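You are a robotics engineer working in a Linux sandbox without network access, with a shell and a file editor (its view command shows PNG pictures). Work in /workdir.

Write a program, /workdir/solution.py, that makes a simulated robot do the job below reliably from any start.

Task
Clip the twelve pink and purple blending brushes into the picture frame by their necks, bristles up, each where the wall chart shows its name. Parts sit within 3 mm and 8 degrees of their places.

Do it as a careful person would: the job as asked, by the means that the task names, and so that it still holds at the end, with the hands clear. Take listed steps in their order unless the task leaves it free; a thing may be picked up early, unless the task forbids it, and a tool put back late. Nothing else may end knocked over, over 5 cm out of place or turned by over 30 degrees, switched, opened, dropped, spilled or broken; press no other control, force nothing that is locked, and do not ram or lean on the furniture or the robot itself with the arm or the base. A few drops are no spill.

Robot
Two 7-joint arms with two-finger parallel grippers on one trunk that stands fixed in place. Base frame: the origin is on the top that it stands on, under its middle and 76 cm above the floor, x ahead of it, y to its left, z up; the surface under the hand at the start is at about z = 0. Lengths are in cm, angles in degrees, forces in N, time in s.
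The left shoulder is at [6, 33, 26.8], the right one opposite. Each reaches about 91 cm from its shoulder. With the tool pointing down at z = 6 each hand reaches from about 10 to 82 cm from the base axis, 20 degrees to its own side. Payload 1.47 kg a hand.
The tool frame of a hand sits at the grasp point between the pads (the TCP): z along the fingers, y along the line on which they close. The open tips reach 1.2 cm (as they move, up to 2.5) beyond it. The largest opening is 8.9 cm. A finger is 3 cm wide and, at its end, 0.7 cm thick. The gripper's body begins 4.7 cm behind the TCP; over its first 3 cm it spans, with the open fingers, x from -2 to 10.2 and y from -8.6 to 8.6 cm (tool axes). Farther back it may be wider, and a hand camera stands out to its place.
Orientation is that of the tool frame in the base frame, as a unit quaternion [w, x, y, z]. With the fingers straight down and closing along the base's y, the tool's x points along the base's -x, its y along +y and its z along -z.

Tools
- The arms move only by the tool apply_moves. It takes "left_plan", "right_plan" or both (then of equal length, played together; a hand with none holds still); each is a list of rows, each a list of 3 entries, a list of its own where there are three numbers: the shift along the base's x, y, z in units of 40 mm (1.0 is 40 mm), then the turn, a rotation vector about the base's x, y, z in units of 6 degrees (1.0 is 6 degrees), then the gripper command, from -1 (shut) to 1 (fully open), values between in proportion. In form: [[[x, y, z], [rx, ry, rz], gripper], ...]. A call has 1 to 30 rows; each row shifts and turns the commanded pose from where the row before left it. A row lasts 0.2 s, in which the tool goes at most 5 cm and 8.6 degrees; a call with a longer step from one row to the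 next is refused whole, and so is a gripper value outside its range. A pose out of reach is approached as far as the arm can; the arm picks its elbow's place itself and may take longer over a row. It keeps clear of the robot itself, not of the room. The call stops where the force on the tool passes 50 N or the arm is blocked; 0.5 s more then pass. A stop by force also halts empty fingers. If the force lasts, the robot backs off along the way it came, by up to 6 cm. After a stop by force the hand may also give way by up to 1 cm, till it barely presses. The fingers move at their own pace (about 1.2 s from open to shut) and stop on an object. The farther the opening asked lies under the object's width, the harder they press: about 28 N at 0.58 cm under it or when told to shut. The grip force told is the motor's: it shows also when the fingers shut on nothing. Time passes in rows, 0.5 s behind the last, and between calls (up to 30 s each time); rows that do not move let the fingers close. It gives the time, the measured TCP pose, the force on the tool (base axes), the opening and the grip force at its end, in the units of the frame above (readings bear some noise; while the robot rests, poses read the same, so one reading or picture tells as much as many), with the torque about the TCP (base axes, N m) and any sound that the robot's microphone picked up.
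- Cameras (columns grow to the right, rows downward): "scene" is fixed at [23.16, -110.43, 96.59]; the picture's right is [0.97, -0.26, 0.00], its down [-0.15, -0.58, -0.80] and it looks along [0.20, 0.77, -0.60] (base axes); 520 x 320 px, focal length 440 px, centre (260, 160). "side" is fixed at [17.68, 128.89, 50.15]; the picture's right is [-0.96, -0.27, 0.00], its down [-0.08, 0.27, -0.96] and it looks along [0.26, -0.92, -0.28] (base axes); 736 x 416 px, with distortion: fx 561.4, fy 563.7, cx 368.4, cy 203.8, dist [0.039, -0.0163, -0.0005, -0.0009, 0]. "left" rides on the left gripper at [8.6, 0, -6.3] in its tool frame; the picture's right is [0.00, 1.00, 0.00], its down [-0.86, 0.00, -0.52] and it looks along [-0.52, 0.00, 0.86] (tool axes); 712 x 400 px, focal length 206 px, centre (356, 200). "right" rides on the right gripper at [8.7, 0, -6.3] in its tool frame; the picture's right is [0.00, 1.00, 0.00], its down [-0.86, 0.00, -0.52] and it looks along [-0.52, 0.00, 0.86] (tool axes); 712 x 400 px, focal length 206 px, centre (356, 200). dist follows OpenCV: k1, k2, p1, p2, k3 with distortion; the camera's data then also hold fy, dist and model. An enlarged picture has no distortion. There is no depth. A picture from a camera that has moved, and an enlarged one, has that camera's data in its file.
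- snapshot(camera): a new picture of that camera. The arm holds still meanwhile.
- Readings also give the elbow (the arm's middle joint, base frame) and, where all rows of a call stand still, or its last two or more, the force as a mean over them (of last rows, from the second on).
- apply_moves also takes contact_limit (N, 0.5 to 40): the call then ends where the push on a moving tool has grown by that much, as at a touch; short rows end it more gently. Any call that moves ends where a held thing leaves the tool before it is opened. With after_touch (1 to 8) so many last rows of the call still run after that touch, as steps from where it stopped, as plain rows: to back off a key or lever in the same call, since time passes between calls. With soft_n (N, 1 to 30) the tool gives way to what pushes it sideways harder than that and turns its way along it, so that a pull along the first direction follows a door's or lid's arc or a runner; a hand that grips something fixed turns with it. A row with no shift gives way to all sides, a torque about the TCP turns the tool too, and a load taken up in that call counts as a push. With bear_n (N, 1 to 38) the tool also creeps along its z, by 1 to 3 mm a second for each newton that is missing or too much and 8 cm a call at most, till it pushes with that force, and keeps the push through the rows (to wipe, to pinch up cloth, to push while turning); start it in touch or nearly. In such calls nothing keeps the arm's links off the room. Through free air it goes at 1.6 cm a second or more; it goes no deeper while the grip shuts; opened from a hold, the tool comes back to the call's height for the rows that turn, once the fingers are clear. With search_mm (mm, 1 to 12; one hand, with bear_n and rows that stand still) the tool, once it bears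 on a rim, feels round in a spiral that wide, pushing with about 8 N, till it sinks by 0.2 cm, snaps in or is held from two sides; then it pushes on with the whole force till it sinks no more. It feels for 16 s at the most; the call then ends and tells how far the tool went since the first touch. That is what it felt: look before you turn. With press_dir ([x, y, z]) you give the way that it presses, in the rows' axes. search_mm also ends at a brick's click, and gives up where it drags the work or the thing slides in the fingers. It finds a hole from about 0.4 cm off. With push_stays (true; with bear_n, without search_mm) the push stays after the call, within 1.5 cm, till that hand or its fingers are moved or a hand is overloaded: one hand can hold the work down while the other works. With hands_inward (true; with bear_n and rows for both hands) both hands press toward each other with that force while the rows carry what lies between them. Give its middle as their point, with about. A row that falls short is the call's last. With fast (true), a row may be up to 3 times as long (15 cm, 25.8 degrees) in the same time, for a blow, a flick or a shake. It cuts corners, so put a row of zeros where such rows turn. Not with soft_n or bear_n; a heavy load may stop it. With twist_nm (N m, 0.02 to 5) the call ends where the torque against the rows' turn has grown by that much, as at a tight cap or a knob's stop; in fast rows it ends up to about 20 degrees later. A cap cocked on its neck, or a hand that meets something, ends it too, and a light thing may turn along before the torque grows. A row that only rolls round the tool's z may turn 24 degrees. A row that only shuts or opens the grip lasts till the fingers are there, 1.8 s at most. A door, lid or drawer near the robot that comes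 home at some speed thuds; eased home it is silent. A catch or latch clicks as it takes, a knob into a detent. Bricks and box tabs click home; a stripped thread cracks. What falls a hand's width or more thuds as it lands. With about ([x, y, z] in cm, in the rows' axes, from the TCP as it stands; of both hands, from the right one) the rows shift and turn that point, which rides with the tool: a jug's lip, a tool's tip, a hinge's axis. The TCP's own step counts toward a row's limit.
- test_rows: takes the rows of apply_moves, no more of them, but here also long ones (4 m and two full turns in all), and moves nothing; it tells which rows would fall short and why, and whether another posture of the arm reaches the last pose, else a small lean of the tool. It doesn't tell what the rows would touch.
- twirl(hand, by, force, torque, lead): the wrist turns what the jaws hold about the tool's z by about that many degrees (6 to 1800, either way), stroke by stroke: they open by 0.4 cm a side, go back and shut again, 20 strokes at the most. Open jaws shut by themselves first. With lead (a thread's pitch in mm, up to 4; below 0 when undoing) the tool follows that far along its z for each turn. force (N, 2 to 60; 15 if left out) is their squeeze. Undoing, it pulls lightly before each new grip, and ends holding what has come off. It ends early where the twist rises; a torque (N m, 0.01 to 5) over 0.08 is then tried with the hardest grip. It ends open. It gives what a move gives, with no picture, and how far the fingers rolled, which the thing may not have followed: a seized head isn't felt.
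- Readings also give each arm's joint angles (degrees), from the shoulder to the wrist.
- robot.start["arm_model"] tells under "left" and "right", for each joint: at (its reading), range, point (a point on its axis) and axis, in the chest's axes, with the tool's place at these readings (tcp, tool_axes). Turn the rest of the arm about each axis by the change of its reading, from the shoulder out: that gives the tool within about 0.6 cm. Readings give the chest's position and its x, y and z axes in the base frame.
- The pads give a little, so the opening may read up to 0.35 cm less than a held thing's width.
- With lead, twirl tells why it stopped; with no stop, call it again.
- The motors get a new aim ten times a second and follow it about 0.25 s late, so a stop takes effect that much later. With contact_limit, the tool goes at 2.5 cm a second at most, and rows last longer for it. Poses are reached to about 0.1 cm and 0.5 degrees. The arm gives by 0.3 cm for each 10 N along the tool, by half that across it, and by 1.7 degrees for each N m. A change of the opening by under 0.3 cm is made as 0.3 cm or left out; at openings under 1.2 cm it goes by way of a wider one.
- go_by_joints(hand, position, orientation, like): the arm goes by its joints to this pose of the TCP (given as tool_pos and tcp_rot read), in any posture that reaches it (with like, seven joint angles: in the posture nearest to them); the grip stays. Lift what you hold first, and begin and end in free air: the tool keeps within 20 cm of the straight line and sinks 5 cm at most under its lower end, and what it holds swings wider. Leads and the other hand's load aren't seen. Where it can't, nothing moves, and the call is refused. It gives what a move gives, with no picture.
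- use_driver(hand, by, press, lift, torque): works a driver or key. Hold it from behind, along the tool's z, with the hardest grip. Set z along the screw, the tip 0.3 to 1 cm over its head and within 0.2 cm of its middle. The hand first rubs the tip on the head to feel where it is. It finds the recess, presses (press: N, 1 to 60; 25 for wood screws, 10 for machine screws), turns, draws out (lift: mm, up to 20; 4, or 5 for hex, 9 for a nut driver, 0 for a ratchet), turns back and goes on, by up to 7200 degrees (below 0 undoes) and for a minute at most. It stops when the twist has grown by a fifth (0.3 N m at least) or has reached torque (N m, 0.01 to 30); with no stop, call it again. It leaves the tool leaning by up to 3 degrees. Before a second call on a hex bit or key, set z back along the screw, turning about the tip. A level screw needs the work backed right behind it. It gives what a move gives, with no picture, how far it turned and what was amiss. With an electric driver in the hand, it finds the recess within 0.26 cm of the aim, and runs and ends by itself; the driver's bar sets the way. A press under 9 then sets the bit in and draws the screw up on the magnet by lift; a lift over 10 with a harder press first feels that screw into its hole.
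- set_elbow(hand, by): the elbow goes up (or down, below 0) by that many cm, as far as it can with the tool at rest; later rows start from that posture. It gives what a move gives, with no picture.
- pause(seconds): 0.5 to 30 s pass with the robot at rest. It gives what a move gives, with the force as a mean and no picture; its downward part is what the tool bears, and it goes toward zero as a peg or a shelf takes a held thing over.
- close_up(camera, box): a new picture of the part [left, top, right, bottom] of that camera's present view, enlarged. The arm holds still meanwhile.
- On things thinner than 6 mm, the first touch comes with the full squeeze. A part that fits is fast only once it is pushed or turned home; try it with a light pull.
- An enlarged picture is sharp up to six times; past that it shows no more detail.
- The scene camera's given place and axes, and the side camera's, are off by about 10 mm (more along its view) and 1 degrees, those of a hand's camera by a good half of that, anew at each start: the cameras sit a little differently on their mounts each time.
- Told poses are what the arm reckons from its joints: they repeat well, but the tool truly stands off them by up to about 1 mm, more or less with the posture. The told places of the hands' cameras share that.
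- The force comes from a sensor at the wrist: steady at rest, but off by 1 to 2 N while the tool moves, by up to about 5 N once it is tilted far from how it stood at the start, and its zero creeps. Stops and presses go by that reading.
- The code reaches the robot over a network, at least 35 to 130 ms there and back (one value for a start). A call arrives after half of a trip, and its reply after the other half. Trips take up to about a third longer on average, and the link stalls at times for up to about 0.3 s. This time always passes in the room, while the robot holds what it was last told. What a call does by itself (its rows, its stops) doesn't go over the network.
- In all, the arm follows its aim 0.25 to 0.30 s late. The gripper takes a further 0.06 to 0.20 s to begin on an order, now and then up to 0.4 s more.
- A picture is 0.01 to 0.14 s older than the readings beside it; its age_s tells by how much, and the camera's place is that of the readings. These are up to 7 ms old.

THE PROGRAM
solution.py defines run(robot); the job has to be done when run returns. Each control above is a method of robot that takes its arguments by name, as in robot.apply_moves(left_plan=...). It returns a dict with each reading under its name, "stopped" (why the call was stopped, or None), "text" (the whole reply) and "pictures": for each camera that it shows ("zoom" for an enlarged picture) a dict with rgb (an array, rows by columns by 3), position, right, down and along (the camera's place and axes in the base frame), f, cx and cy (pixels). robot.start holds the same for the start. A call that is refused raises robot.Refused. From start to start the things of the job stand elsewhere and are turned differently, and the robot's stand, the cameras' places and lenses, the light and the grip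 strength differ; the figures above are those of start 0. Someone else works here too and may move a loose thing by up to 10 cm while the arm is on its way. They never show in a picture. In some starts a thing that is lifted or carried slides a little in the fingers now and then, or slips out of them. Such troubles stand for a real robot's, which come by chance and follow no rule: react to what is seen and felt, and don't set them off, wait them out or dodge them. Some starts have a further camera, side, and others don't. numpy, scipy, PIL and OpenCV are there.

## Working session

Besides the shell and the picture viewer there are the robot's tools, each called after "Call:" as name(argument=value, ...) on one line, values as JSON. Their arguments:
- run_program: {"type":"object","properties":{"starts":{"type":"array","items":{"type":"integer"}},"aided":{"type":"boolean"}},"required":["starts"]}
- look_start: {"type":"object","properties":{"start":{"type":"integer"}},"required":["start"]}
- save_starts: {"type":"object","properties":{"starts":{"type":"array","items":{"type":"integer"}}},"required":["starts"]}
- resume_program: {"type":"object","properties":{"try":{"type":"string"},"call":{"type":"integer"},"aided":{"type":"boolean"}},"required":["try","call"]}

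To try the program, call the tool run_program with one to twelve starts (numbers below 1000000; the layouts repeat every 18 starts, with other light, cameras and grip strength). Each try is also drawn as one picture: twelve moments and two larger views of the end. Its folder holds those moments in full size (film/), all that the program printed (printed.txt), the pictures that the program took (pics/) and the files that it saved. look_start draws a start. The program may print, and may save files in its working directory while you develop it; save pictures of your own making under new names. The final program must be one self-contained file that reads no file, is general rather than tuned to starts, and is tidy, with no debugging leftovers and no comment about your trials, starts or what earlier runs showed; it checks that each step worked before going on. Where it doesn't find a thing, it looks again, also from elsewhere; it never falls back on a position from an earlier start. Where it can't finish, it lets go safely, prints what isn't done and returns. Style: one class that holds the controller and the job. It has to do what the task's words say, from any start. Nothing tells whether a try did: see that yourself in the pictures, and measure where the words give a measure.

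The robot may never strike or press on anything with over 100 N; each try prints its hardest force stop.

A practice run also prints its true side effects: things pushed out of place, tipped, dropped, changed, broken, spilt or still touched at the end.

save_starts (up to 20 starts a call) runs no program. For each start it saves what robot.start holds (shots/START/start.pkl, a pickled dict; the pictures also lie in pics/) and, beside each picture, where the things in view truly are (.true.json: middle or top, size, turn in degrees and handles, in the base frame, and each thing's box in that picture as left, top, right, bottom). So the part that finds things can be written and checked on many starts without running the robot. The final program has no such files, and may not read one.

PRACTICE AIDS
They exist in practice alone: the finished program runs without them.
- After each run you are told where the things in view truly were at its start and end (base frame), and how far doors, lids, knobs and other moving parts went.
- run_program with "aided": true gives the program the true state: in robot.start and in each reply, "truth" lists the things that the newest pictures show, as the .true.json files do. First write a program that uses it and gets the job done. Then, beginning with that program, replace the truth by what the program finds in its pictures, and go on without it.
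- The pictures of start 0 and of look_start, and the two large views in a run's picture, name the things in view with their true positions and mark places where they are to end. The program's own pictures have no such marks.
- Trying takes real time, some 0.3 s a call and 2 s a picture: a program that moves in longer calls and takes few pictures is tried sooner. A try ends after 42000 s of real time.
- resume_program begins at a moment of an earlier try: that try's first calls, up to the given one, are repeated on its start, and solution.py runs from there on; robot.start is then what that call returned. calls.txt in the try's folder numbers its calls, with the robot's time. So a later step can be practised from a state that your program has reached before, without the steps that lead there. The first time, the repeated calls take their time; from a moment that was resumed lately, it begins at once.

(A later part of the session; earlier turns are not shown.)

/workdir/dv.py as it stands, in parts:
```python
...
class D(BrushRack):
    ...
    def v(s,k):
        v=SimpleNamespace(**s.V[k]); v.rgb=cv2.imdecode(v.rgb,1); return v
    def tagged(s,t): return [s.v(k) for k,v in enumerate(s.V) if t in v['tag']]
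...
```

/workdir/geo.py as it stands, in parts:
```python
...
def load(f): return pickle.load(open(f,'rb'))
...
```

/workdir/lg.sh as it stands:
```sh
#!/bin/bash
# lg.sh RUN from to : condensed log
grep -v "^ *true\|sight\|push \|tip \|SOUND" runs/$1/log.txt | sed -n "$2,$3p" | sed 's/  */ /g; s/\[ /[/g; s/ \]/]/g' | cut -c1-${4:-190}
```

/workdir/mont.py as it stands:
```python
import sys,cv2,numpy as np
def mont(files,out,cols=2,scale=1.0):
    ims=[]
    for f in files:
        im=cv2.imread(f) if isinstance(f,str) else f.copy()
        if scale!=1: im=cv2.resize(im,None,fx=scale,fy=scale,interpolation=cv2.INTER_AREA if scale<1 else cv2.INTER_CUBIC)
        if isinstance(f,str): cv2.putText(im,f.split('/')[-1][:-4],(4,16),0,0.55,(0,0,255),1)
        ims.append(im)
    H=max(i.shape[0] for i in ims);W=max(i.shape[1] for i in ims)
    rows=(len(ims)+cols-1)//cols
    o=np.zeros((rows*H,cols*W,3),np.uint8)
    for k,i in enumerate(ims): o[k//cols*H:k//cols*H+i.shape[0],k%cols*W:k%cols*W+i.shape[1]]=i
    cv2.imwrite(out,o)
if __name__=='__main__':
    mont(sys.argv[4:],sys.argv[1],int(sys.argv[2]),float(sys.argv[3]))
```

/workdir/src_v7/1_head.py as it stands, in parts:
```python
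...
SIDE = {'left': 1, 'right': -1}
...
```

```bash
cd /workdir; ./lg.sh 039_start162 1 70 200
```

```text
 ELBOW 26.0 right [43. -67. -32. 181. -44. 56. 49.] [43. -67. -32. 181. -44. 56. 49.]
 ELBOW 28.5 right [55. -35. -41. 165. -47. 37. 53.] [36. -30. -20. 167. -29. 30. 41.]
 ELBOW 48.4 left [46. -70. -36. 181. -49. 59. 52.] [45. -69. -35. 181. -47. 58. 51.]
 ELBOW 51.2 left [57. -36. -43. 165. -49. 38. 55.] [44. -32. -30. 166. -38. 32. 47.]
 TIGHT left v17 [(array([0., 0.]), 0.4), (array([0. , -0.02]), 0.72)]
 TIGHT left v18 [(array([0., 0.]), 0.31), (array([-0.02, 0.02]), 0.72)]
 TIGHT left v19 [(array([0., 0.]), 0.31), (array([-0.02, -0.]), 0.65)]
 ROW left mount+ [-0. -0.01 0.04] views 5
 ROW right mount+ [0. 0.01 -0.05] views 2
 ELBOW 128.7 left [25. -66. -38. 176. -45. 56. 31.] [8. -59. -19. 178. -23. 46. 15.]
 136s v41 take left [37.39 35.62 0.58 -0.46 0. -0.] (-3.7, 180, 0) op 1.85 q 0.78
 let go left [52.48 14.42 1.54 2.06 0.44 -0.01] [34. 18. -10. 129. 6. 32. 23.]
157s [220] v47 FILL 0 True frame [44.89 4. 0.9 0.06 0. 0.]
 169s v49 take left [37.53 31.59 0.58 12.74 0. -0.] (0.0, 180, 0) op 1.5 q 0.54
 let go left [37.98 33.99 0.58 0.11 -0.1 -0.05] [26. -2. -28. 159. -2. 22. 0.]
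 193s v56 examine [37.98 33.99] 14 [([37.0, 39.2, 0.6, -1.3, -1.2, -48.3], 0.48), ([36.5, 27.7, 0.4, -10.1, -3.8, 2.0], 0.42)]
 224s v59 examine [38.21 33.52] 3 []
224s [402] v59 search(1, [37.98 33.99]) -> None
 248s v65 examine [38. 44.] 14 []
 277s v68 examine [37.08 39.38] 3 [([37.0, 39.3, 0.6, -0.8, -0.2, -0.3], 0.73)]
 290s v72 examine [38.18 34.02] 3 [([38.3, 34.0, 0.6, -1.6, -0.3, -4.7], 0.46)]
300s [581] v73 search(1, [38. 44.]) -> None
 315s v79 examine [38. 22.] 14 []
 351s v82 examine [38.11 33.72] 3 [([38.3, 34.0, 0.6, -1.8, 0.1, 6.8], 0.36)]
365s [765] v85 search(1, [38. 22.]) -> None
 379s v89 examine [24. 44.] 14 []
 408s v92 examine [37.06 39.37] 3 [([37.0, 39.4, 0.6, -0.8, -0.2, -0.5], 0.73)]
412s [883] v94 search(1, [24. 44.]) -> None
 423s v98 examine [52. 44.] 14 []
423s [932] v98 search(1, [52. 44.]) -> None
 460s v102 examine [24. 22.] 14 []
460s [1037] v102 search(1, [24. 22.]) -> None
 500s v106 examine [52. 22.] 14 []
500s [1135] v106 search(1, [52. 22.]) -> None
571s [1246] v116 FILL 1 False frame [44.96 4.06 0.9 0.12 0. 0.]
580s [1255] v118 check_all() -> None
 614s v121 take left [20.61 33.23 0.58 -66.49 0. 0.] (1.8, 180, -20) op 0.73 q 0.76
 let go left [36.02 44.02 0.57 0.04 0.09 0.04] [15. 12. -31. 140. 1. 49. -17.]
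 638s v124 take left [36. 44.17 0.58 0.46 0. -0.] (-3.7, 180, 0) op 1.85 q 0.76
 let go left [37.13 13.63 1.54 0.13 0.05 -0.12] [38. -1. -3. 156. 0. 25. 36.]
660s [1421] v130 FILL 6 True frame [44.9 4.17 0.9 0.13 0. 0.]
 696s v133 take right [19.56 -24.11 0.58 -77.24 0. -0.03] (0.0, 180, 20) op 0.91 q 0.78
 let go right [49.98 -22.98 0.61 -45.1 -0.22 0.15] [32. 16. -17. 138. -38. 21. 97.]
 720s v136 take right [49.88 -23.07 0.58 -45.28 0. -0.] (-3.7, 180, 0) op 1.85 q 0.8
 let go right [37.38 9.55 1.51 -0.92 0.07 0.01] [60. 24. -3. 120. 2. 36. 57.]
742s [1593] v142 FILL 7 True frame [45.02 4.09 0.9 0.11 0. 0.]
 755s v144 take right [32.59 -27.33 0.58 0.46 0. -0.] (-3.7, 180, 0) op 1.85 q 0.72
 let go right [37.42 5.52 1.49 0. 0.15 -0.23] [63. 20. -9. 127. 5. 34. 50.]
776s [1690] v150 FILL 8 True frame [45.02 4.05 0.9 0.11 0. 0.]
 788s v152 take right [32.86 -30.31 0.58 4.93 0. -0.] (1.0, 180, 0) op 1.08 q 0.57
 let go right [48.03 -40.93 0.61 20.15 0.23 0.02] [42. 25. -50. 134. 34. 34. -55.]
 812s v155 take right [48.19 -40.89 0.58 20.15 0. -0.] (-3.7, 180, 0) op 1.85 q 0.81
 let go right [37.56 1.64 1.49 0.79 0.33 0.36] [119. 40. -69. 130. 55. 48. 11.]
835s [1857] v161 FILL 9 True frame [45.04 4.07 0.9 0.11 0. 0.]
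 ELBOW 836.5 right [137. 36. -85. 134. 47. 53. 18.] [127. 14. -73. 137. 20. 41. 38.]
 ELBOW 843.1 right [143. 62. -144. 176. 43. 52. -28.] [167. 56. -175. 179. 5. 42. -3.]
 851s v163 take right [37.8 -38.54 0.58 14.25 0. -0.] (-3.7, 180, 0) op 1.85 q 0.88
 let go right [37.59 -2.12 1.53 1.28 -0.06 -0.1] [111. 23. -60. 139. 36. 35. 21.]
872s [1988] v169 FILL 10 True frame [45.02 4.05 0.9 0.11 0. 0.]
 885s v171 take right [32.22 -32.98 0.58 4.24 0. 0.] (-3.7, 180, 0) op 1.85 q 0.82
 let go right [37.26 -5.68 1.52 0.16 0.09 -0.02] [124. 35. -76. 142. 54. 43. 6.]
907s [2111] v177 FILL 11 True frame [45.04 3.97 0.9 0.11 0. 0.]
 925s v184 examine [37.98 33.99] 14 []
 961s v187 examine [37.05 39.36] 3 [([37.0, 39.3, 0.6, -0.8, -0.2, -0.9], 0.71)]
971s [2202] v191 search(1, [37.98 33.99]) -> B[38.29 34. 0.58 -1.91 -0. -0.]
 ELBOW 976.6 right [147. 36. -98. 146. 48. 52. 13.] [162. 15. -112. 148. 23. 40. 32.]
 997s v193 take left [38.29 33.94 0.58 -1.83 0. -0.] (-3.7, 180, 0) op 1.85 q 0.71
 TIGHT left v202 [(array([-0.02, 0.02]), 0.39), (array([-0.04, -0.]), 0.48)]
 let go left [52.56 9.93 1.51 1.08 0.28 0.14] [37. 22. -9. 123. 6. 36. 26.]
1025s [2349] v203 FILL 1 True frame [44.97 4.03 0.9 0.12 0. 0.]
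```

```bash
cd /workdir; ./lg.sh 039_start162 70 100 200; python - <<'E'
from dv import *
s=D('039_start162')
print([(d['k'],d['tag'][:12],d['hand'][0]) for d in s.V[20:62]])
E
```

```text
1025s [2349] v203 FILL 1 True frame [44.97 4.03 0.9 0.12 0. 0.]
 1041s v209 examine [36.7 27.73] 14 [([37.0, 39.0, 0.9, -4.0, -4.7, -38.3], 0.48), ([37.4, 13.7, 1.7, 3.9, -4.9, -7.1], 0.43)]
1041s [2447] v209 search(2, [36.7 27.73]) -> None
 1081s v215 examine [38. 22.] 14 [([48.4, 14.3, 1.7, -177.3, -4.9, -81.5], 0.45)]
 ELBOW 1119.0 right [83. 51. -74. 106. 54. 68. 80.] [47. 24. -25. 109. 13. 50. 106.]
 1124s v218 examine [48.4 14.3] 3 [([48.4, 14.4, 1.8, -177.6, -6.3, -114.3], 0.34)]
1124s [2819] v218 search(2, [38. 22.]) -> None
 1165s v222 examine [24. 22.] 14 [([37.1, 13.6, 1.5, 0.7, 0.8, 169.2], 0.6)]
1165s [2886] v222 search(2, [24. 22.]) -> None
 1208s v226 examine [38. 44.] 14 []
1208s [2930] v226 search(2, [38. 44.]) -> None
 1228s v230 examine [52. 22.] 14 []
1228s [2976] v230 search(2, [52. 22.]) -> None
 1269s v235 examine [24. 44.] 14 []
 ELBOW 1288.0 left [-1. -43. -35. 175. -41. 33. 27.] [-17. -40. -13. 177. -16. 28. 11.]
 1292s v238 examine [37.06 39.39] 3 [([37.0, 39.4, 0.6, -0.8, -0.2, 0.4], 0.73)]
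1292s [3046] v238 search(2, [24. 44.]) -> None
 1308s v242 examine [52. 44.] 14 []
1308s [3096] v242 search(2, [52. 44.]) -> None
1380s [3176] v252 FILL 2 False frame [44.99 4.11 0.9 0.05 0. 0.]
 TIGHT left v257 [(array([-0.06, 0.12]), 0.38), (array([-0.06, 0.12]), 0.47)]
1406s [3206] v262 check_all() -> None
 1421s v267 examine [36.7 27.73] 14 [([37.0, 39.2, 0.5, -1.1, -1.1, -36.5], 0.56), ([37.2, 13.8, 1.7, 6.2, -8.4, 117.4], 0.41)]
 1457s v270 examine [36.56 27.64] 3 [([36.5, 27.6, 0.5, -10.2, -2.0, -16.8], 0.38)]
 ELBOW 1478.8 left [52. -59. -34. 181. -42. 45. 26.] [52. -59. -34. 181. -41. 45. 26.]
 ELBOW 1481.4 left [63. -34. -38. 166. -38. 33. 27.] [42. -30. -13. 168. -14. 28. 10.]
 1483s v273 examine [37.21 13.78] 3 [([37.2, 13.6, 1.3, 0.5, -0.4, -4.8], 0.59)]
1483s [3326] v273 search(2, [36.7 27.73]) -> None
 1502s v278 examine [38. 22.] 14 []
1502s [3373] v278 search(2, [38. 22.]) -> None
 1541s v282 examine [24. 22.] 14 [([37.1, 13.6, 1.4, -0.0, 1.8, 177.9], 0.55)]
[(20, 'look_at<find', 'r'), (21, 'clips_in<fin', 'r'), (22, 'look_at<look', 'l'), (23, 'look_around<', 'l'), (24, 'look_around<', 'l'), (25, 'look_around<', 'l'), (26, 'look_around<', 'l'), (27, 'look_at<look', 'l'), (28, 'look_around<', 'l'), (29, 'look_at<look', 'r'), (30, 'look_around<', 'r'), (31, 'look_around<', 'r'), (32, 'look_around<', 'r'), (33, 'look_around<', 'r'), (34, 'look_around<', 'r'), (35, 'look_around<', 'r'), (36, 'look_around<', 'r'), (37, 'look_at<look', 'r'), (38, 'look_around<', 'r'), (39, 'look_at<look', 'l'), (40, 'look_at<find', 'r'), (41, 'look_closely', 'l'), (42, 'hangs<hangs', 'l'), (43, 'hangs<hangs', 'l'), (44, 'sight<sight', 'l'), (45, 'sight<sight', 'l'), (46, 'sight<sight', 'l'), (47, 'sight<sight', 'l'), (48, 'look_at<look', 'l'), (49, 'look_closely', 'l'), (50, 'look_at<look',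 'l'), (51, 'look_at<look', 'l'), (52, 'look_around<', 'l'), (53, 'look_at<look', 'l'), (54, 'examine<exam', 'l'), (55, 'examine<exam', 'l'), (56, 'examine<exam', 'l'), (57, 'examine<exam', 'l'), (58, 'examine<exam', 'l'), (59, 'examine<exam', 'l'), (60, 'look_at<look', 'l'), (61, 'look_around<', 'l')]
```

```bash
cd /workdir; python dv.py 039_start162 3 0.85 22-24 48-53
```

```text
(no output)
```

View /workdir/tmp/m.png

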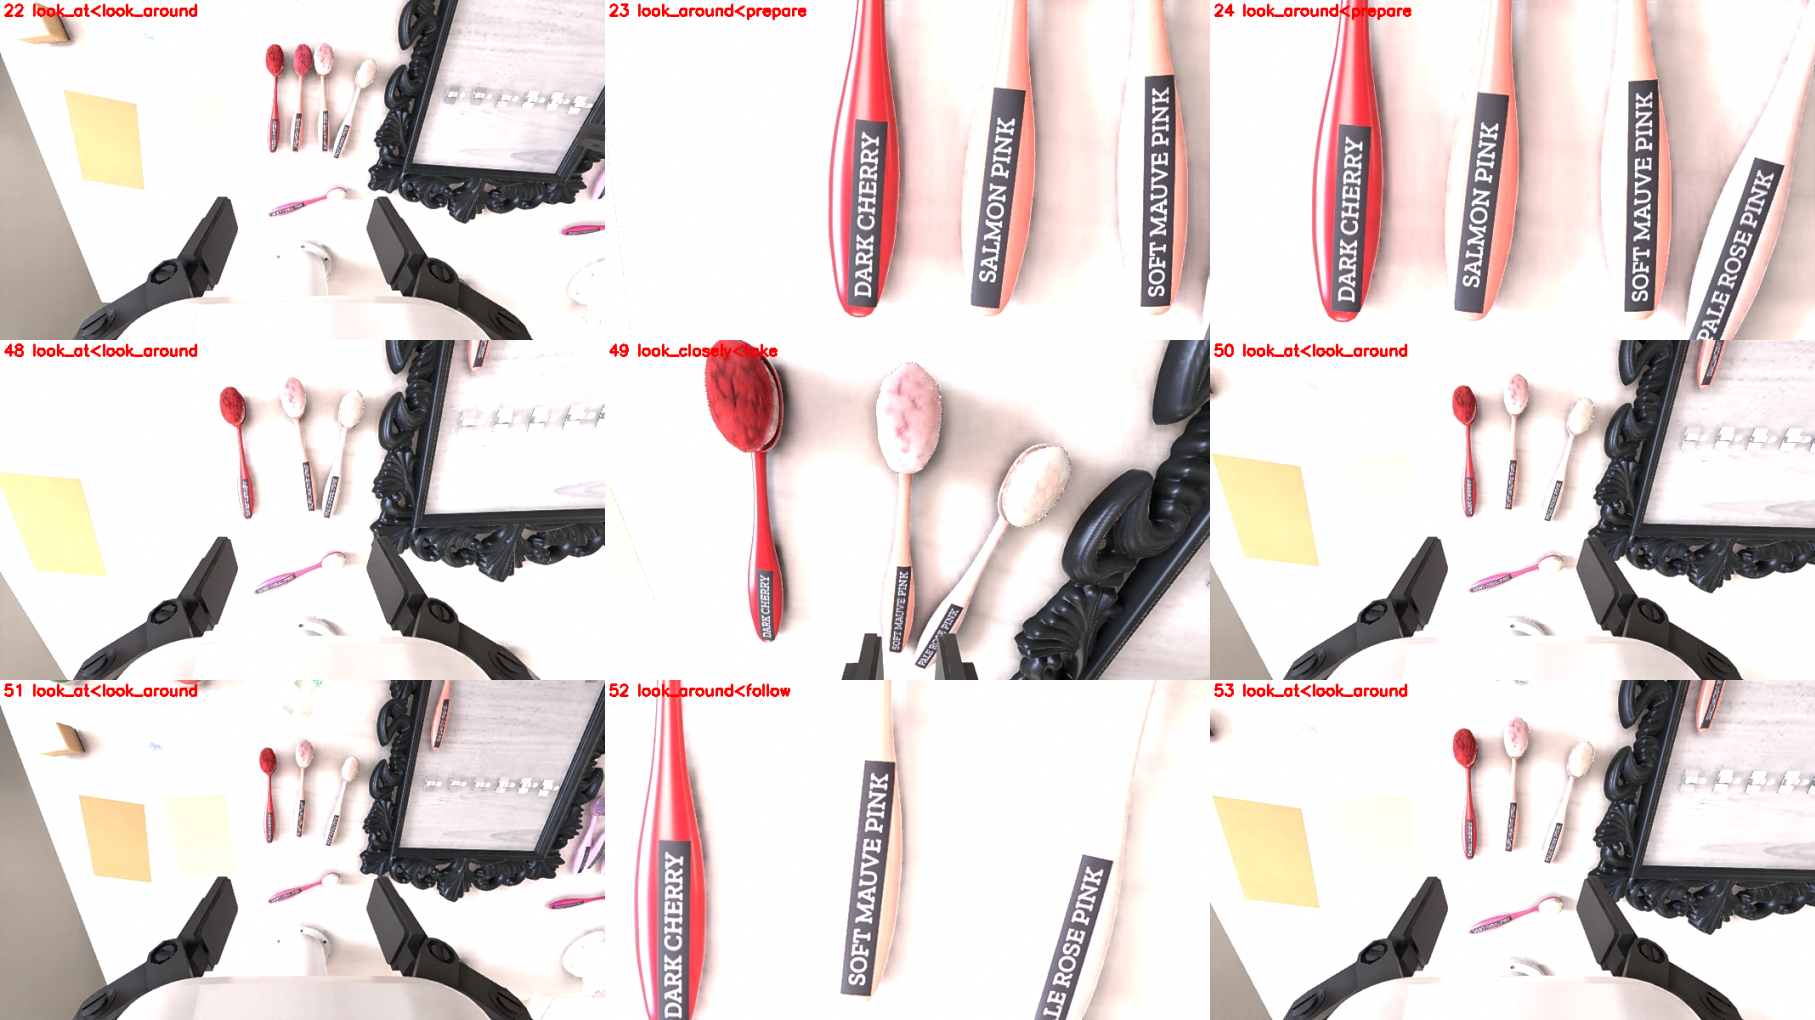

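Call:
save_starts(starts=[1000,1001,1002,1003,1004,1005,1006,1007,1008,1009,1010,1011,1012,1013,1014,1015,1016,1017,1018,1019])

```text
shots/1000: start.pkl, pics/000_scene.true.json, pics/000_right.true.json, pics/000_left.true.json, pics/000_side.true.json
shots/1001: start.pkl, pics/000_scene.true.json, pics/000_right.true.json, pics/000_left.true.json, pics/000_side.true.json
shots/1002: start.pkl, pics/000_scene.true.json, pics/000_right.true.json, pics/000_left.true.json, pics/000_side.true.json
shots/1003: start.pkl, pics/000_scene.true.json, pics/000_right.true.json, pics/000_left.true.json, pics/000_side.true.json
shots/1004: start.pkl, pics/000_scene.true.json, pics/000_right.true.json, pics/000_left.true.json, pics/000_side.true.json
shots/1005: start.pkl, pics/000_scene.true.json, pics/000_right.true.json, pics/000_left.true.json, pics/000_side.true.json
shots/1006: start.pkl, pics/000_scene.true.json, pics/000_right.true.json, pics/000_left.true.json, pics/000_side.true.json
shots/1007: start.pkl, pics/000_scene.true.json, pics/000_right.true.json, pics/000_left.true.json, pics/000_side.true.json
shots/1008: start.pkl, pics/000_scene.true.json, pics/000_right.true.json, pics/000_left.true.json, pics/000_side.true.json
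shots/1009: start.pkl, pics/000_scene.true.json, pics/000_right.true.json, pics/000_left.true.json, pics/000_side.true.json
shots/1010: start.pkl, pics/000_scene.true.json, pics/000_right.true.json, pics/000_left.true.json, pics/000_side.true.json
shots/1011: start.pkl, pics/000_scene.true.json, pics/000_right.true.json, pics/000_left.true.json, pics/000_side.true.json
shots/1012: start.pkl, pics/000_scene.true.json, pics/000_right.true.json, pics/000_left.true.json, pics/000_side.true.json
shots/1013: start.pkl, pics/000_scene.true.json, pics/000_right.true.json, pics/000_left.true.json, pics/000_side.true.json
shots/1014: start.pkl, pics/000_scene.true.json, pics/000_right.true.json, pics/000_left.true.json, pics/000_side.true.json
shots/1015: start.pkl, pics/000_scene.true.json, pics/000_right.true.json, pics/000_left.true.json, pics/000_side.true.json
shots/1016: start.pkl, pics/000_scene.true.json, pics/000_right.true.json, pics/000_left.true.json, pics/000_side.true.json
shots/1017: start.pkl, pics/000_scene.true.json, pics/000_right.true.json, pics/000_left.true.json, pics/000_side.true.json
shots/1018: start.pkl, pics/000_scene.true.json, pics/000_right.true.json, pics/000_left.true.json, pics/000_side.true.json
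shots/1019: start.pkl, pics/000_scene.true.json, pics/000_right.true.json, pics/000_left.true.json, pics/000_side.true.json
```

Call:
save_starts(starts=[1020,1021,1022,1023,1024,1025,1026,1027,1028,1029,1030,1031,1032,1033,1034,1035,1036,1037,1038,162])

```text
shots/1020: start.pkl, pics/000_scene.true.json, pics/000_right.true.json, pics/000_left.true.json, pics/000_side.true.json
shots/1021: start.pkl, pics/000_scene.true.json, pics/000_right.true.json, pics/000_left.true.json, pics/000_side.true.json
shots/1022: start.pkl, pics/000_scene.true.json, pics/000_right.true.json, pics/000_left.true.json, pics/000_side.true.json
shots/1023: start.pkl, pics/000_scene.true.json, pics/000_right.true.json, pics/000_left.true.json, pics/000_side.true.json
shots/1024: start.pkl, pics/000_scene.true.json, pics/000_right.true.json, pics/000_left.true.json, pics/000_side.true.json
shots/1025: start.pkl, pics/000_scene.true.json, pics/000_right.true.json, pics/000_left.true.json, pics/000_side.true.json
shots/1026: start.pkl, pics/000_scene.true.json, pics/000_right.true.json, pics/000_left.true.json, pics/000_side.true.json
shots/1027: start.pkl, pics/000_scene.true.json, pics/000_right.true.json, pics/000_left.true.json, pics/000_side.true.json
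shots/1028: start.pkl, pics/000_scene.true.json, pics/000_right.true.json, pics/000_left.true.json, pics/000_side.true.json
shots/1029: start.pkl, pics/000_scene.true.json, pics/000_right.true.json, pics/000_left.true.json, pics/000_side.true.json
shots/1030: start.pkl, pics/000_scene.true.json, pics/000_right.true.json, pics/000_left.true.json, pics/000_side.true.json
shots/1031: start.pkl, pics/000_scene.true.json, pics/000_right.true.json, pics/000_left.true.json, pics/000_side.true.json
shots/1032: start.pkl, pics/000_scene.true.json, pics/000_right.true.json, pics/000_left.true.json, pics/000_side.true.json
shots/1033: start.pkl, pics/000_scene.true.json, pics/000_right.true.json, pics/000_left.true.json, pics/000_side.true.json
shots/1034: start.pkl, pics/000_scene.true.json, pics/000_right.true.json, pics/000_left.true.json, pics/000_side.true.json
shots/1035: start.pkl, pics/000_scene.true.json, pics/000_right.true.json, pics/000_left.true.json, pics/000_side.true.json
shots/1036: start.pkl, pics/000_scene.true.json, pics/000_right.true.json, pics/000_left.true.json, pics/000_side.true.json
shots/1037: start.pkl, pics/000_scene.true.json, pics/000_right.true.json, pics/000_left.true.json, pics/000_side.true.json
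shots/1038: start.pkl, pics/000_scene.true.json, pics/000_right.true.json, pics/000_left.true.json, pics/000_side.true.json
shots/162: start.pkl, pics/000_scene.true.json, pics/000_right.true.json, pics/000_left.true.json, pics/000_side.true.json
```

```bash
cd /workdir; cat > t44.py <<'E'
import pickle,glob,numpy as np,os,cv2
from mont import mont
rows=[]
for p in glob.glob('shots/*/start.pkl'):
    n=int(p.split('/')[1]); S=pickle.load(open(p,'rb'))
    for h in('left','right'):
        im=S['pictures'][h]['rgb']; g=im[:200].min(-1)
        rows.append(((g>248).mean(),np.percentile(im[:200].mean(-1),75),n,h,im))
rows.sort(key=lambda r:(-r[0],-r[1]))
print(len(rows)); print([(round(a,2),int(b),n,h[0]) for a,b,n,h,_ in rows[:22]]); print([(round(a,2),int(b),n,h[0]) for a,b,n,h,_ in rows[-6:]])
ims=[]
for a,b,n,h,im in rows[:9]+rows[-3:]:
    im=np.ascontiguousarray(im[...,::-1]); cv2.putText(im,f'{n} {h} {a:.2f}',(4,22),0,0.8,(0,0,255),2); ims.append(im)
mont(ims,'tmp/m.png',3,0.75)
E
python t44.py
```

```text
116
[(np.float64(0.56), 255, 162, 'l'), (np.float64(0.27), 252, 9, 'l'), (np.float64(0.17), 230, 1005, 'r'), (np.float64(0.13), 227, 2, 'r'), (np.float64(0.12), 220, 1036, 'l'), (np.float64(0.12), 222, 1016, 'r'), (np.float64(0.11), 210, 162, 'r'), (np.float64(0.1), 225, 1028, 'l'), (np.float64(0.09), 208, 13, 'l'), (np.float64(0.09), 191, 1004, 'l'), (np.float64(0.09), 197, 1010, 'r'), (np.float64(0.08), 229, 1026, 'r'), (np.float64(0.08), 220, 1013, 'l'), (np.float64(0.08), 202, 1024, 'l'), (np.float64(0.07), 219, 16, 'l'), (np.float64(0.07), 223, 1016, 'l'), (np.float64(0.07), 222, 1025, 'r'), (np.float64(0.07), 216, 1010, 'l'), (np.float64(0.07), 235, 1001, 'r'), (np.float64(0.07), 218, 1020, 'r'), (np.float64(0.07), 209, 4, 'r'), (np.float64(0.07), 210, 1017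, 'l')]
[(np.float64(0.0), 170, 1, 'r'), (np.float64(0.0), 170, 1037, 'l'), (np.float64(0.0), 169, 1028, 'r'), (np.float64(0.0), 163, 1038, 'r'), (np.float64(0.0), 153, 1008, 'r'), (np.float64(0.0), 135, 10, 'r')]
```

View /workdir/tmp/m.png

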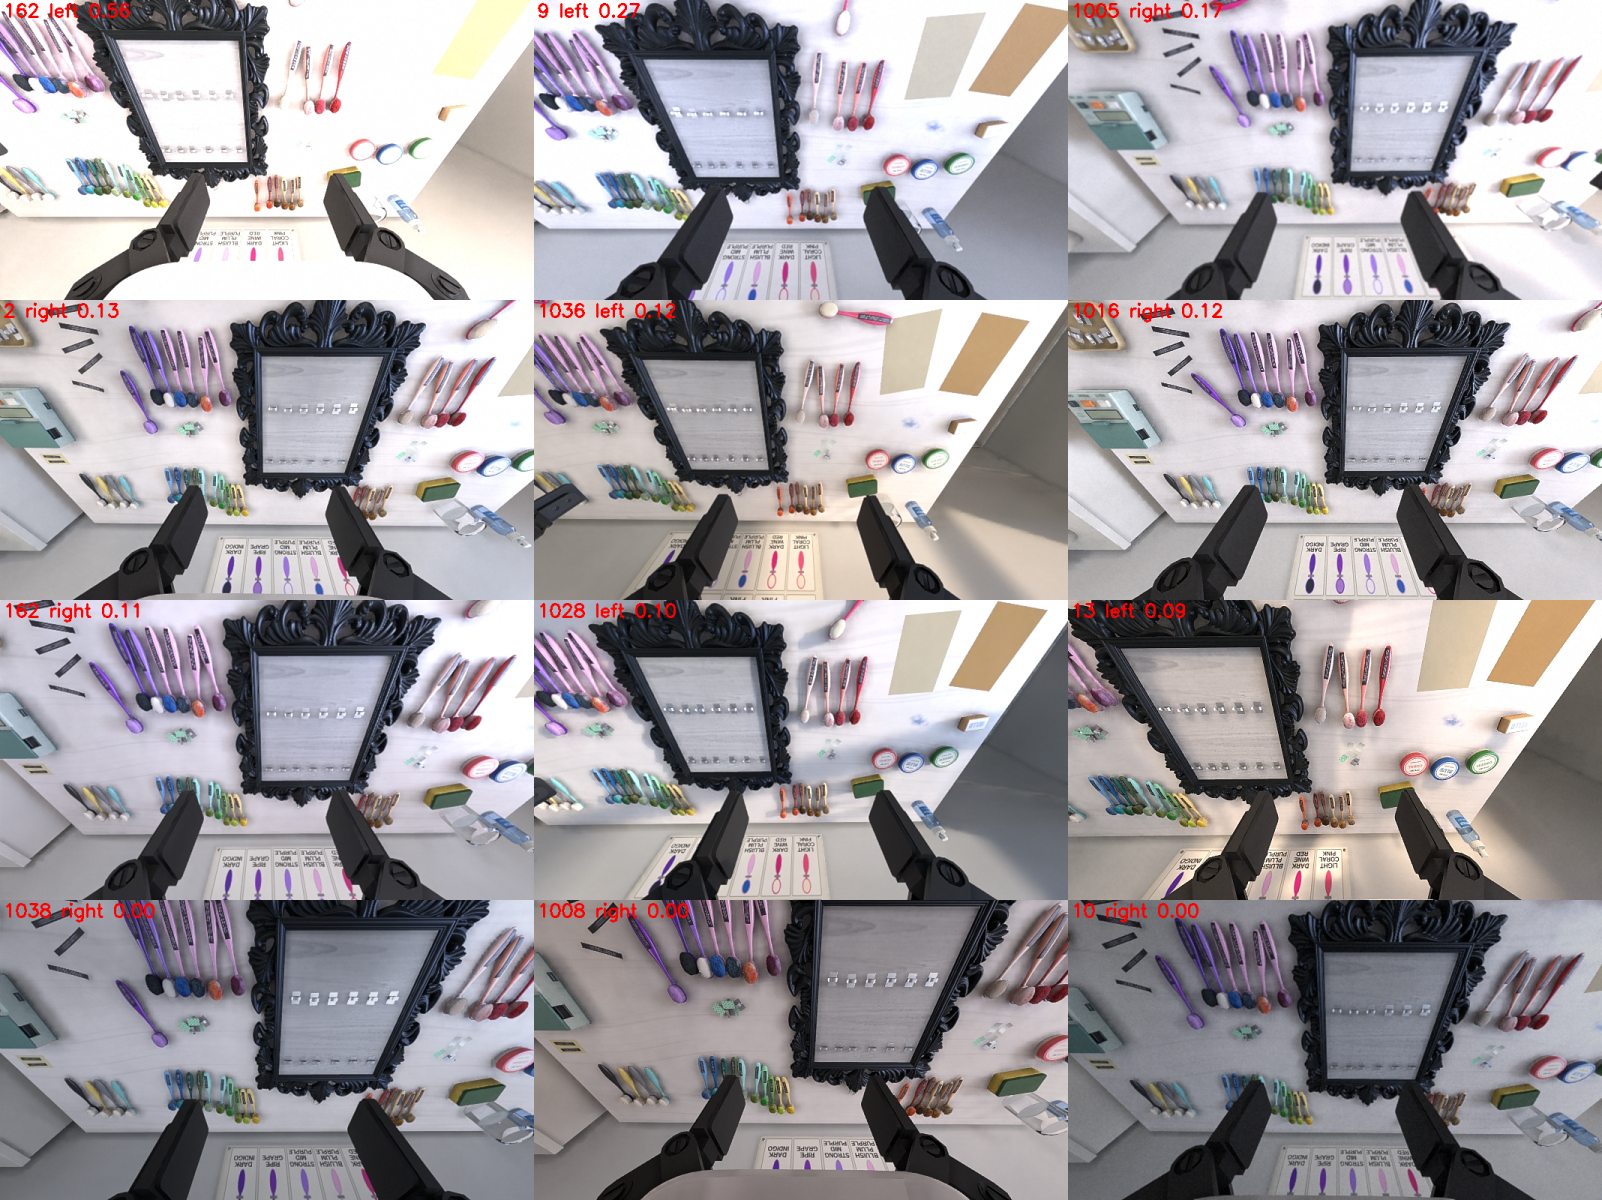

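```bash
cd /workdir; cat > t45.py <<'E'
from dv import *
out=[]
for p in sorted(glob.glob('runs/03[3569]_*/dev.pkl')):
    s=D(p.split('/')[1]); T=s.tagged('calibrate')
    for h in SIDE: out.append((round(float(np.mean([v.rgb.min(-1)>250 for v in T if v.hand==h])),2),p.split('/')[1][4:],h[0]))
print(sorted(out)[::-1][:14])
E
python t45.py; grep -n -B12 -A3 "TROUBLE" runs/039_start164/log.txt | sed 's/  */ /g; s/\[ /[/g; s/ \]/]/g' | cut -c1-200
```

```text
[(0.47, 'start162', 'l'), (0.41, 'start162', 'l'), (0.12, 'start154', 'r'), (0.08, 'start163', 'r'), (0.08, 'start163', 'r'), (0.08, 'start162', 'r'), (0.08, 'start159', 'l'), (0.07, 'start162', 'r'), (0.07, 'start157', 'l'), (0.07, 'start153', 'l'), (0.05, 'start161', 'l'), (0.04, 'start151', 'r'), (0.03, 'start158', 'l'), (0.03, 'start157', 'r')]
25- true [52.6 7.4 5.1 1. 0.] seen-true [0.07 -0.16 0.02 -0.03]
26- tip 0.19 F [-0.1, -0.2, 0.6] tool [49.24 9.96 4.24 -179.77 -0. 0.11] q [38. 21. -10. 124. 7. 36. 24.]
27- sight [-0. -1.94 0.09 -0.77] frame+ [0.06 0.02] held [-3.28 0.09 -2.07 -179.57 0.19 -0.12] op 1.87 F [-0.3, 0.1, 0.4] Fh [-4.4, -2.0, 20.1] q [0.66 0.5]
28- true [52.7 8.1 2.2 0. 1.] seen-true [-0.04 -0.12 -0.03 0.09]
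29- push 0.04 F [-0.3, 0.1, 0.4]
30- sight [0.1 0.04 0.01 -0.23] frame+ [-0.04 -0.02] held [-3.28 0.14 -2.07 -179.95 0.2 -0.11] op 1.87 F [-0.4, -0.1, 0.3] Fh [-4.4, -2.2, 20.5] q [0.46 0.43]
31- true [52.7 10. 2.1 1. 0.] seen-true [0.01 -0.08 0.02 -0.37]
32- let go left [52.7 9.91 1.5 0.63 0.31 -0.34] [38. 22. -10. 124. 7. 35. 24.]
33- sight [0.09 0.08 0. -0.11] frame+ [-0.02 -0.] held [-3.28 0.14 -2.07 -179.95 0.2 -0.11] op 2.56 F [-0.3, -0.1, 0.4] Fh [-4.6, -2.1, 20.2] q [0.52 0.61]
34- true [52.7 10. 2.1 1. 0.] seen-true [-0.03 -0.05 0. -0.25]
35-184s [294] v52 FILL 1 True frame [44.98 3.96 0.9 -0.14 0. 0.]
36- failed take left ((5.62, 180, 0),) [21.01 36.33 0.58 317.76 0. -0.] [25.16 32.51 8.32 138.06 0.12 -0.66]
37: 218s v55 TROUBLE the fingers did not get the brush
38- ELBOW 218.9 left [38. -67. -52. 178. -52. 68. -5.] [18. -54. -25. 181. -26. 53. -23.]
39- 227s v58 examine [21.01 36.33] 14 []
40- 255s v61 examine [14.65 42.58] 3 [([14.7, 42.5, 0.7, -41.8, 0.1, -0.3], 0.81)]
--
128- true [52.7 -7.7 2.4 1. 16.] seen-true [0.01 -0.05 0.06 -0.62]
129- push 0.14 F [1.0, 1.7, 1.2]
130- STOP 573.2 apply_moves stopped in row 12 (right hand): the force on the tool changed by as much as was asked; the commanded pose now lies on the row's line, as far along as the tool got
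131- sight [0.13 -1.22 0.27 -1.89] frame+ [-0.06 0.06] held [-3.8 0.12 -2.04 178.01 0.41 -0.1] op 1.84 F [1.3, 1.8, 1.7] Fh [-4.0, 0.7, 20.3] q [0.56 0.62]
132- true [52.8 -7.2 2.4 -2. 2.] seen-true [-0.03 -0.01 0.04 -0.46]
133- STOP 577.1 apply_moves stopped in row 6 (right hand): the force on the tool changed by as much as was asked; the commanded pose now lies on the row's line, as far along as the tool got
134- sight [-0.04 -1.63 0.26 0.76] frame+ [0.04 -0.08] held [-3.8 0.15 -2.05 178.36 0.31 -0.1] op 1.84 F [1.1, 1.2, 0.7] Fh [-4.1, 0.7, 20.4] q [0.65 0.58]
135- true [52.6 -7.6 2.4 0. 17.] seen-true [0.04 -0.08 0.02 0.19]
136- push 0.24 F [1.1, 1.2, 0.7]
137- STOP 580.8 apply_moves stopped in row 14 (right hand): the force on the tool changed by as much as was asked; the commanded pose now lies on the row's line, as far along as the tool got
138- sight [0.18 -1.27 0.29 -2.15] frame+ [-0.02 0.04] held [-3.8 0.12 -2.05 178.32 0.31 -0.1] op 1.84 F [0.9, 1.3, 2.6] Fh [-4.0, 0.7, 20.3] q [0.52 0.57]
139- true [52.8 -7.2 2.4 -3. 2.] seen-true [0.04 -0.08 0.03 0.28]
140: 582s v128 TROUBLE the neck does not go under the tongue
141- let go right [50.1 -21.06 0.59 -20.21 -0.25 0.01] [23. 14. -5. 139. 2. 27. 36.]
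142- 602s v132 examine [50.1 -21.06] 14 []
143- 633s v135 examine [50.16 -21.07] 3 [([50.1, -21.0, 0.5, -19.2, 0.2, 0.1], 0.68)]
```

```bash
cd /workdir; sed -n '41,52p;116,127p;143,165p' runs/039_start164/log.txt | sed 's/  */ /g; s/\[ /[/g; s/ \]/]/g' | cut -c1-200; python dv.py 039_start164 3 0.8 53-55 122-127
```

```text
 true exam [14.7 42.7 1.2 -42. 0.] seen-true [-0.03 -0.17 0.08 0.16]
265s [494] v63 search(6, [21.01 36.33]) -> B[14.68 42.59 0.58 317.9 -0. 0.]
 282s v64 take left [14.7 42.62 0.58 -41.78 0. -0.1] (-6.0, 180, 20) op 1.76 q 0.83
 true take [14.7 42.7 1.2 -42. 0.] seen-true [0. -0.08 -0. 0.22]
 ELBOW 284.8 left [-47. -84. -67. 177. -47. 86. -93.] [-85. -54. -11. 181. 6. 67. -135.]
 let go left [17.99 55.05 0.53 -89.85 0.1 -0.15] [-61. 6. -9. 147. 10. 47. -168.]
 311s v67 take left [17.97 55.04 0.58 -89.84 -0. -0.] (-3.7, 180, 0) op 1.84 q 0.75
 true take [18. 55.1 1.2 -89. 0.] seen-true [-0.03 -0.06 -0. -0.84]
 sight [0.1 -2.62 2.99 -0.26] frame+ [-0.04 0.] held [-3.74 0.02 -2.06 179.86 0.24 -0.08] op 1.84 F [-0.3, 0.1, 0.4] Fh [-3.5, -3.2, 19.1] q [0.66 0.6]
 true [37.4 10.8 5. 0. 0.] seen-true [-0.01 -0.03 0.09 -0.37]
 tip -0.41 F [-0.2, -0.2, 0.6] tool [33.53 13.42 4.15 179.88 0.34 -0.23] q [-48. -24. 90. 153. 44. 35. 4.]
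 sight [0.04 -1.94 0.02 0.31] frame+ [-0.02 -0.02] held [-3.74 0.13 -2.03 -179.91 -0.17 -0.08] op 1.84 F [0.0, 0.2, 0.8] Fh [-3.0, -3.4, 19.1] q [0.71 0.6]
 549s v119 take right [32.82 -24.29 0.58 -2.06 0. -0.] (-3.7, 180, 0) op 1.84 q 0.67
 true take [32.8 -24.3 1.2 -2. 0.] seen-true [0.02 0.01 0. -0.06]
 sight [-0.03 -2.56 3.29 0.17] frame+ [0.04 0.04] held [-3.8 0.07 -2.01 179.74 0.07 -0.11] op 1.84 F [0.7, 0.1, 0.4] Fh [-4.4, 0.5, 20.8] q [0.6 0.48]
 true [52.6 -8.5 5.4 0. 16.] seen-true [0.06 -0.04 0.06 -0.39]
 tip 0.38 F [0.7, -0.3, 0.4] tool [48.93 -5.98 4.21 179.77 -0.11 0.11] q [29. 23. 3. 120. -2. 37. 34.]
 sight [0.04 -1.68 0.28 0.35] frame+ [-0.02 -0.04] held [-3.8 0.07 -2.03 179.66 0.48 -0.1] op 1.84 F [0.5, 0.6, 1.0] Fh [-4.4, 0.8, 20.9] q [0.66 0.58]
 true [52.7 -7.6 2.4 0. 16.] seen-true [0.02 -0.11 0.06 -0.21]
 push 0.07 F [0.5, 0.6, 1.0]
 STOP 566.2 apply_moves stopped in row 13 (right hand): the force on the tool changed by as much as was asked; the commanded pose now lies on the row's line, as far along as the tool got
 sight [0.11 -1.27 0.3 -3.13] frame+ [-0.02 0.04] held [-3.8 0.15 -2.04 178.14 0.49 -0.1] op 1.84 F [1.8, 2.4, 0.9] Fh [-4.2, 0.7, 20.5] q [0.5 0.57]
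 true [52.7 -7.2 2.4 -3. 1.] seen-true [0.07 -0.04 0.04 -0.7]
 sight [0.02 -1.71 0.31 0.94] frame+ [0.04 -0.02] held [-3.8 0.17 -2.04 178.44 0.4 -0.1] op 1.84 F [1.0, 1.7, 1.2] Fh [-4.2, 0.8, 20.4] q [0.64 0.59]
 633s v135 examine [50.16 -21.07] 3 [([50.1, -21.0, 0.5, -19.2, 0.2, 0.1], 0.68)]
 true exam [50.1 -21. 1.2 -19. 0.] seen-true [0.04 -0.03 -0.08 -0.2]
640s [1434] v137 search(5, [50.1 -21.06]) -> B[50.2 -21.05 0.58 340.74 -0. 0.]
 667s v139 take right [50.18 -20.99 0.58 -19.7 0. 0.] (-3.7, 180, 0) op 1.84 q 0.7
 true take [50.1 -21. 1.2 -20. 0.] seen-true [0.08 0.01 0. 0.3]
 sight [-0.24 -2.55 3.2 0.2] frame+ [0.22 0.02] held [-3.66 0.09 -2.17 179.77 0.52 -0.07] op 1.84 F [0.9, 0.6, 0.3] Fh [-5.7, 1.2, 20.2] q [0.6 0.46]
 true [52.4 -8.5 5.3 0. 16.] seen-true [0.06 -0.03 0.05 -0.38]
 tip 0.25 F [-0.1, 0.6, 1.0] tool [49.06 -6.07 4.33 179.66 0.34 -0.12] q [21. 24. 11. 120. -8. 37. 38.]
 sight [0.1 -1.72 0.27 0.05] frame+ [-0.02 -0.02] held [-3.66 0.06 -2.18 179.7 0.79 -0.07] op 1.84 F [0.1, 1.0, 1.4] Fh [-5.5, 1.4, 20.0] q [0.68 0.54]
 true [52.7 -7.6 2.4 0. 16.] seen-true [0.08 -0.12 -0. -0.54]
 push 0.03 F [0.1, 1.0, 1.4]
 sight [0.03 -0.18 0.01 -0.47] frame+ [0. 0.1] held [-3.66 0.05 -2.18 178.83 0.79 -0.08] op 1.84 F [0.6, 0.1, 2.0] Fh [-5.6, 1.5, 20.2] q [0.46 0.49]
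 true [52.6 -6.2 2.1 -1. 0.] seen-true [0.11 -0.02 0.02 -0.06]
 push 0.0 F [0.6, 0.1, 2.0]
 sight [-0.02 0.04 0.04 -0.33] frame+ [-0.02 -0.06] held [-3.65 0.12 -2.18 178.4 0.79 -0.09] op 1.84 F [1.2, -0.3, 2.9] Fh [-5.5, 1.4, 20.0] q [0.44 0.55]
 true [52.5 -6. 2.1 -1. 0.] seen-true [0.15 -0.07 0.04 0.08]
 let go right [52.65 -6.07 1.52 -0.92 -0.01 0.04] [21. 24. 12. 120. -9. 35. 38.]
 sight [-0.12 0.09 0. -0.09] frame+ [0.02 -0.04] held [-3.65 0.12 -2.18 178.4 0.79 -0.09] op 2.52 F [0.6, 0.4, 0.3] Fh [-5.4, 1.6, 19.8] q [0.52 0.73]
 true [52.5 -6. 2.1 -1. 0.] seen-true [0.07 -0.07 0. 0.33]
690s [1566] v146 FILL 5 True frame [45.15 4.02 0.9 -0.08 0. 0.]
 sight [-0.04 -0.03 0. -1.08] frame+ [0.04 -0.04] held [-3.85 0.12 -2.07 -179.98 0.34 0.] op 8.87 F [0.0, 0.0, 0.9] Fh [0.5, 0.4, 0.1] q [0.47 0.65]
 true [52.7 14.3 2.1 3. 0.] seen-true [-0.17 -0.1 0. -0.67]
 sight [0.09 0.06 0. -0.24] frame+ [-0. 0.04] held [-3.28 0.14 -2.07 -179.95 0.2 -0.11] op 8.87 F [0.2, 0.9, 0.1] Fh [0.4, 0.5, 0.3] q [0.46 0.64]
```

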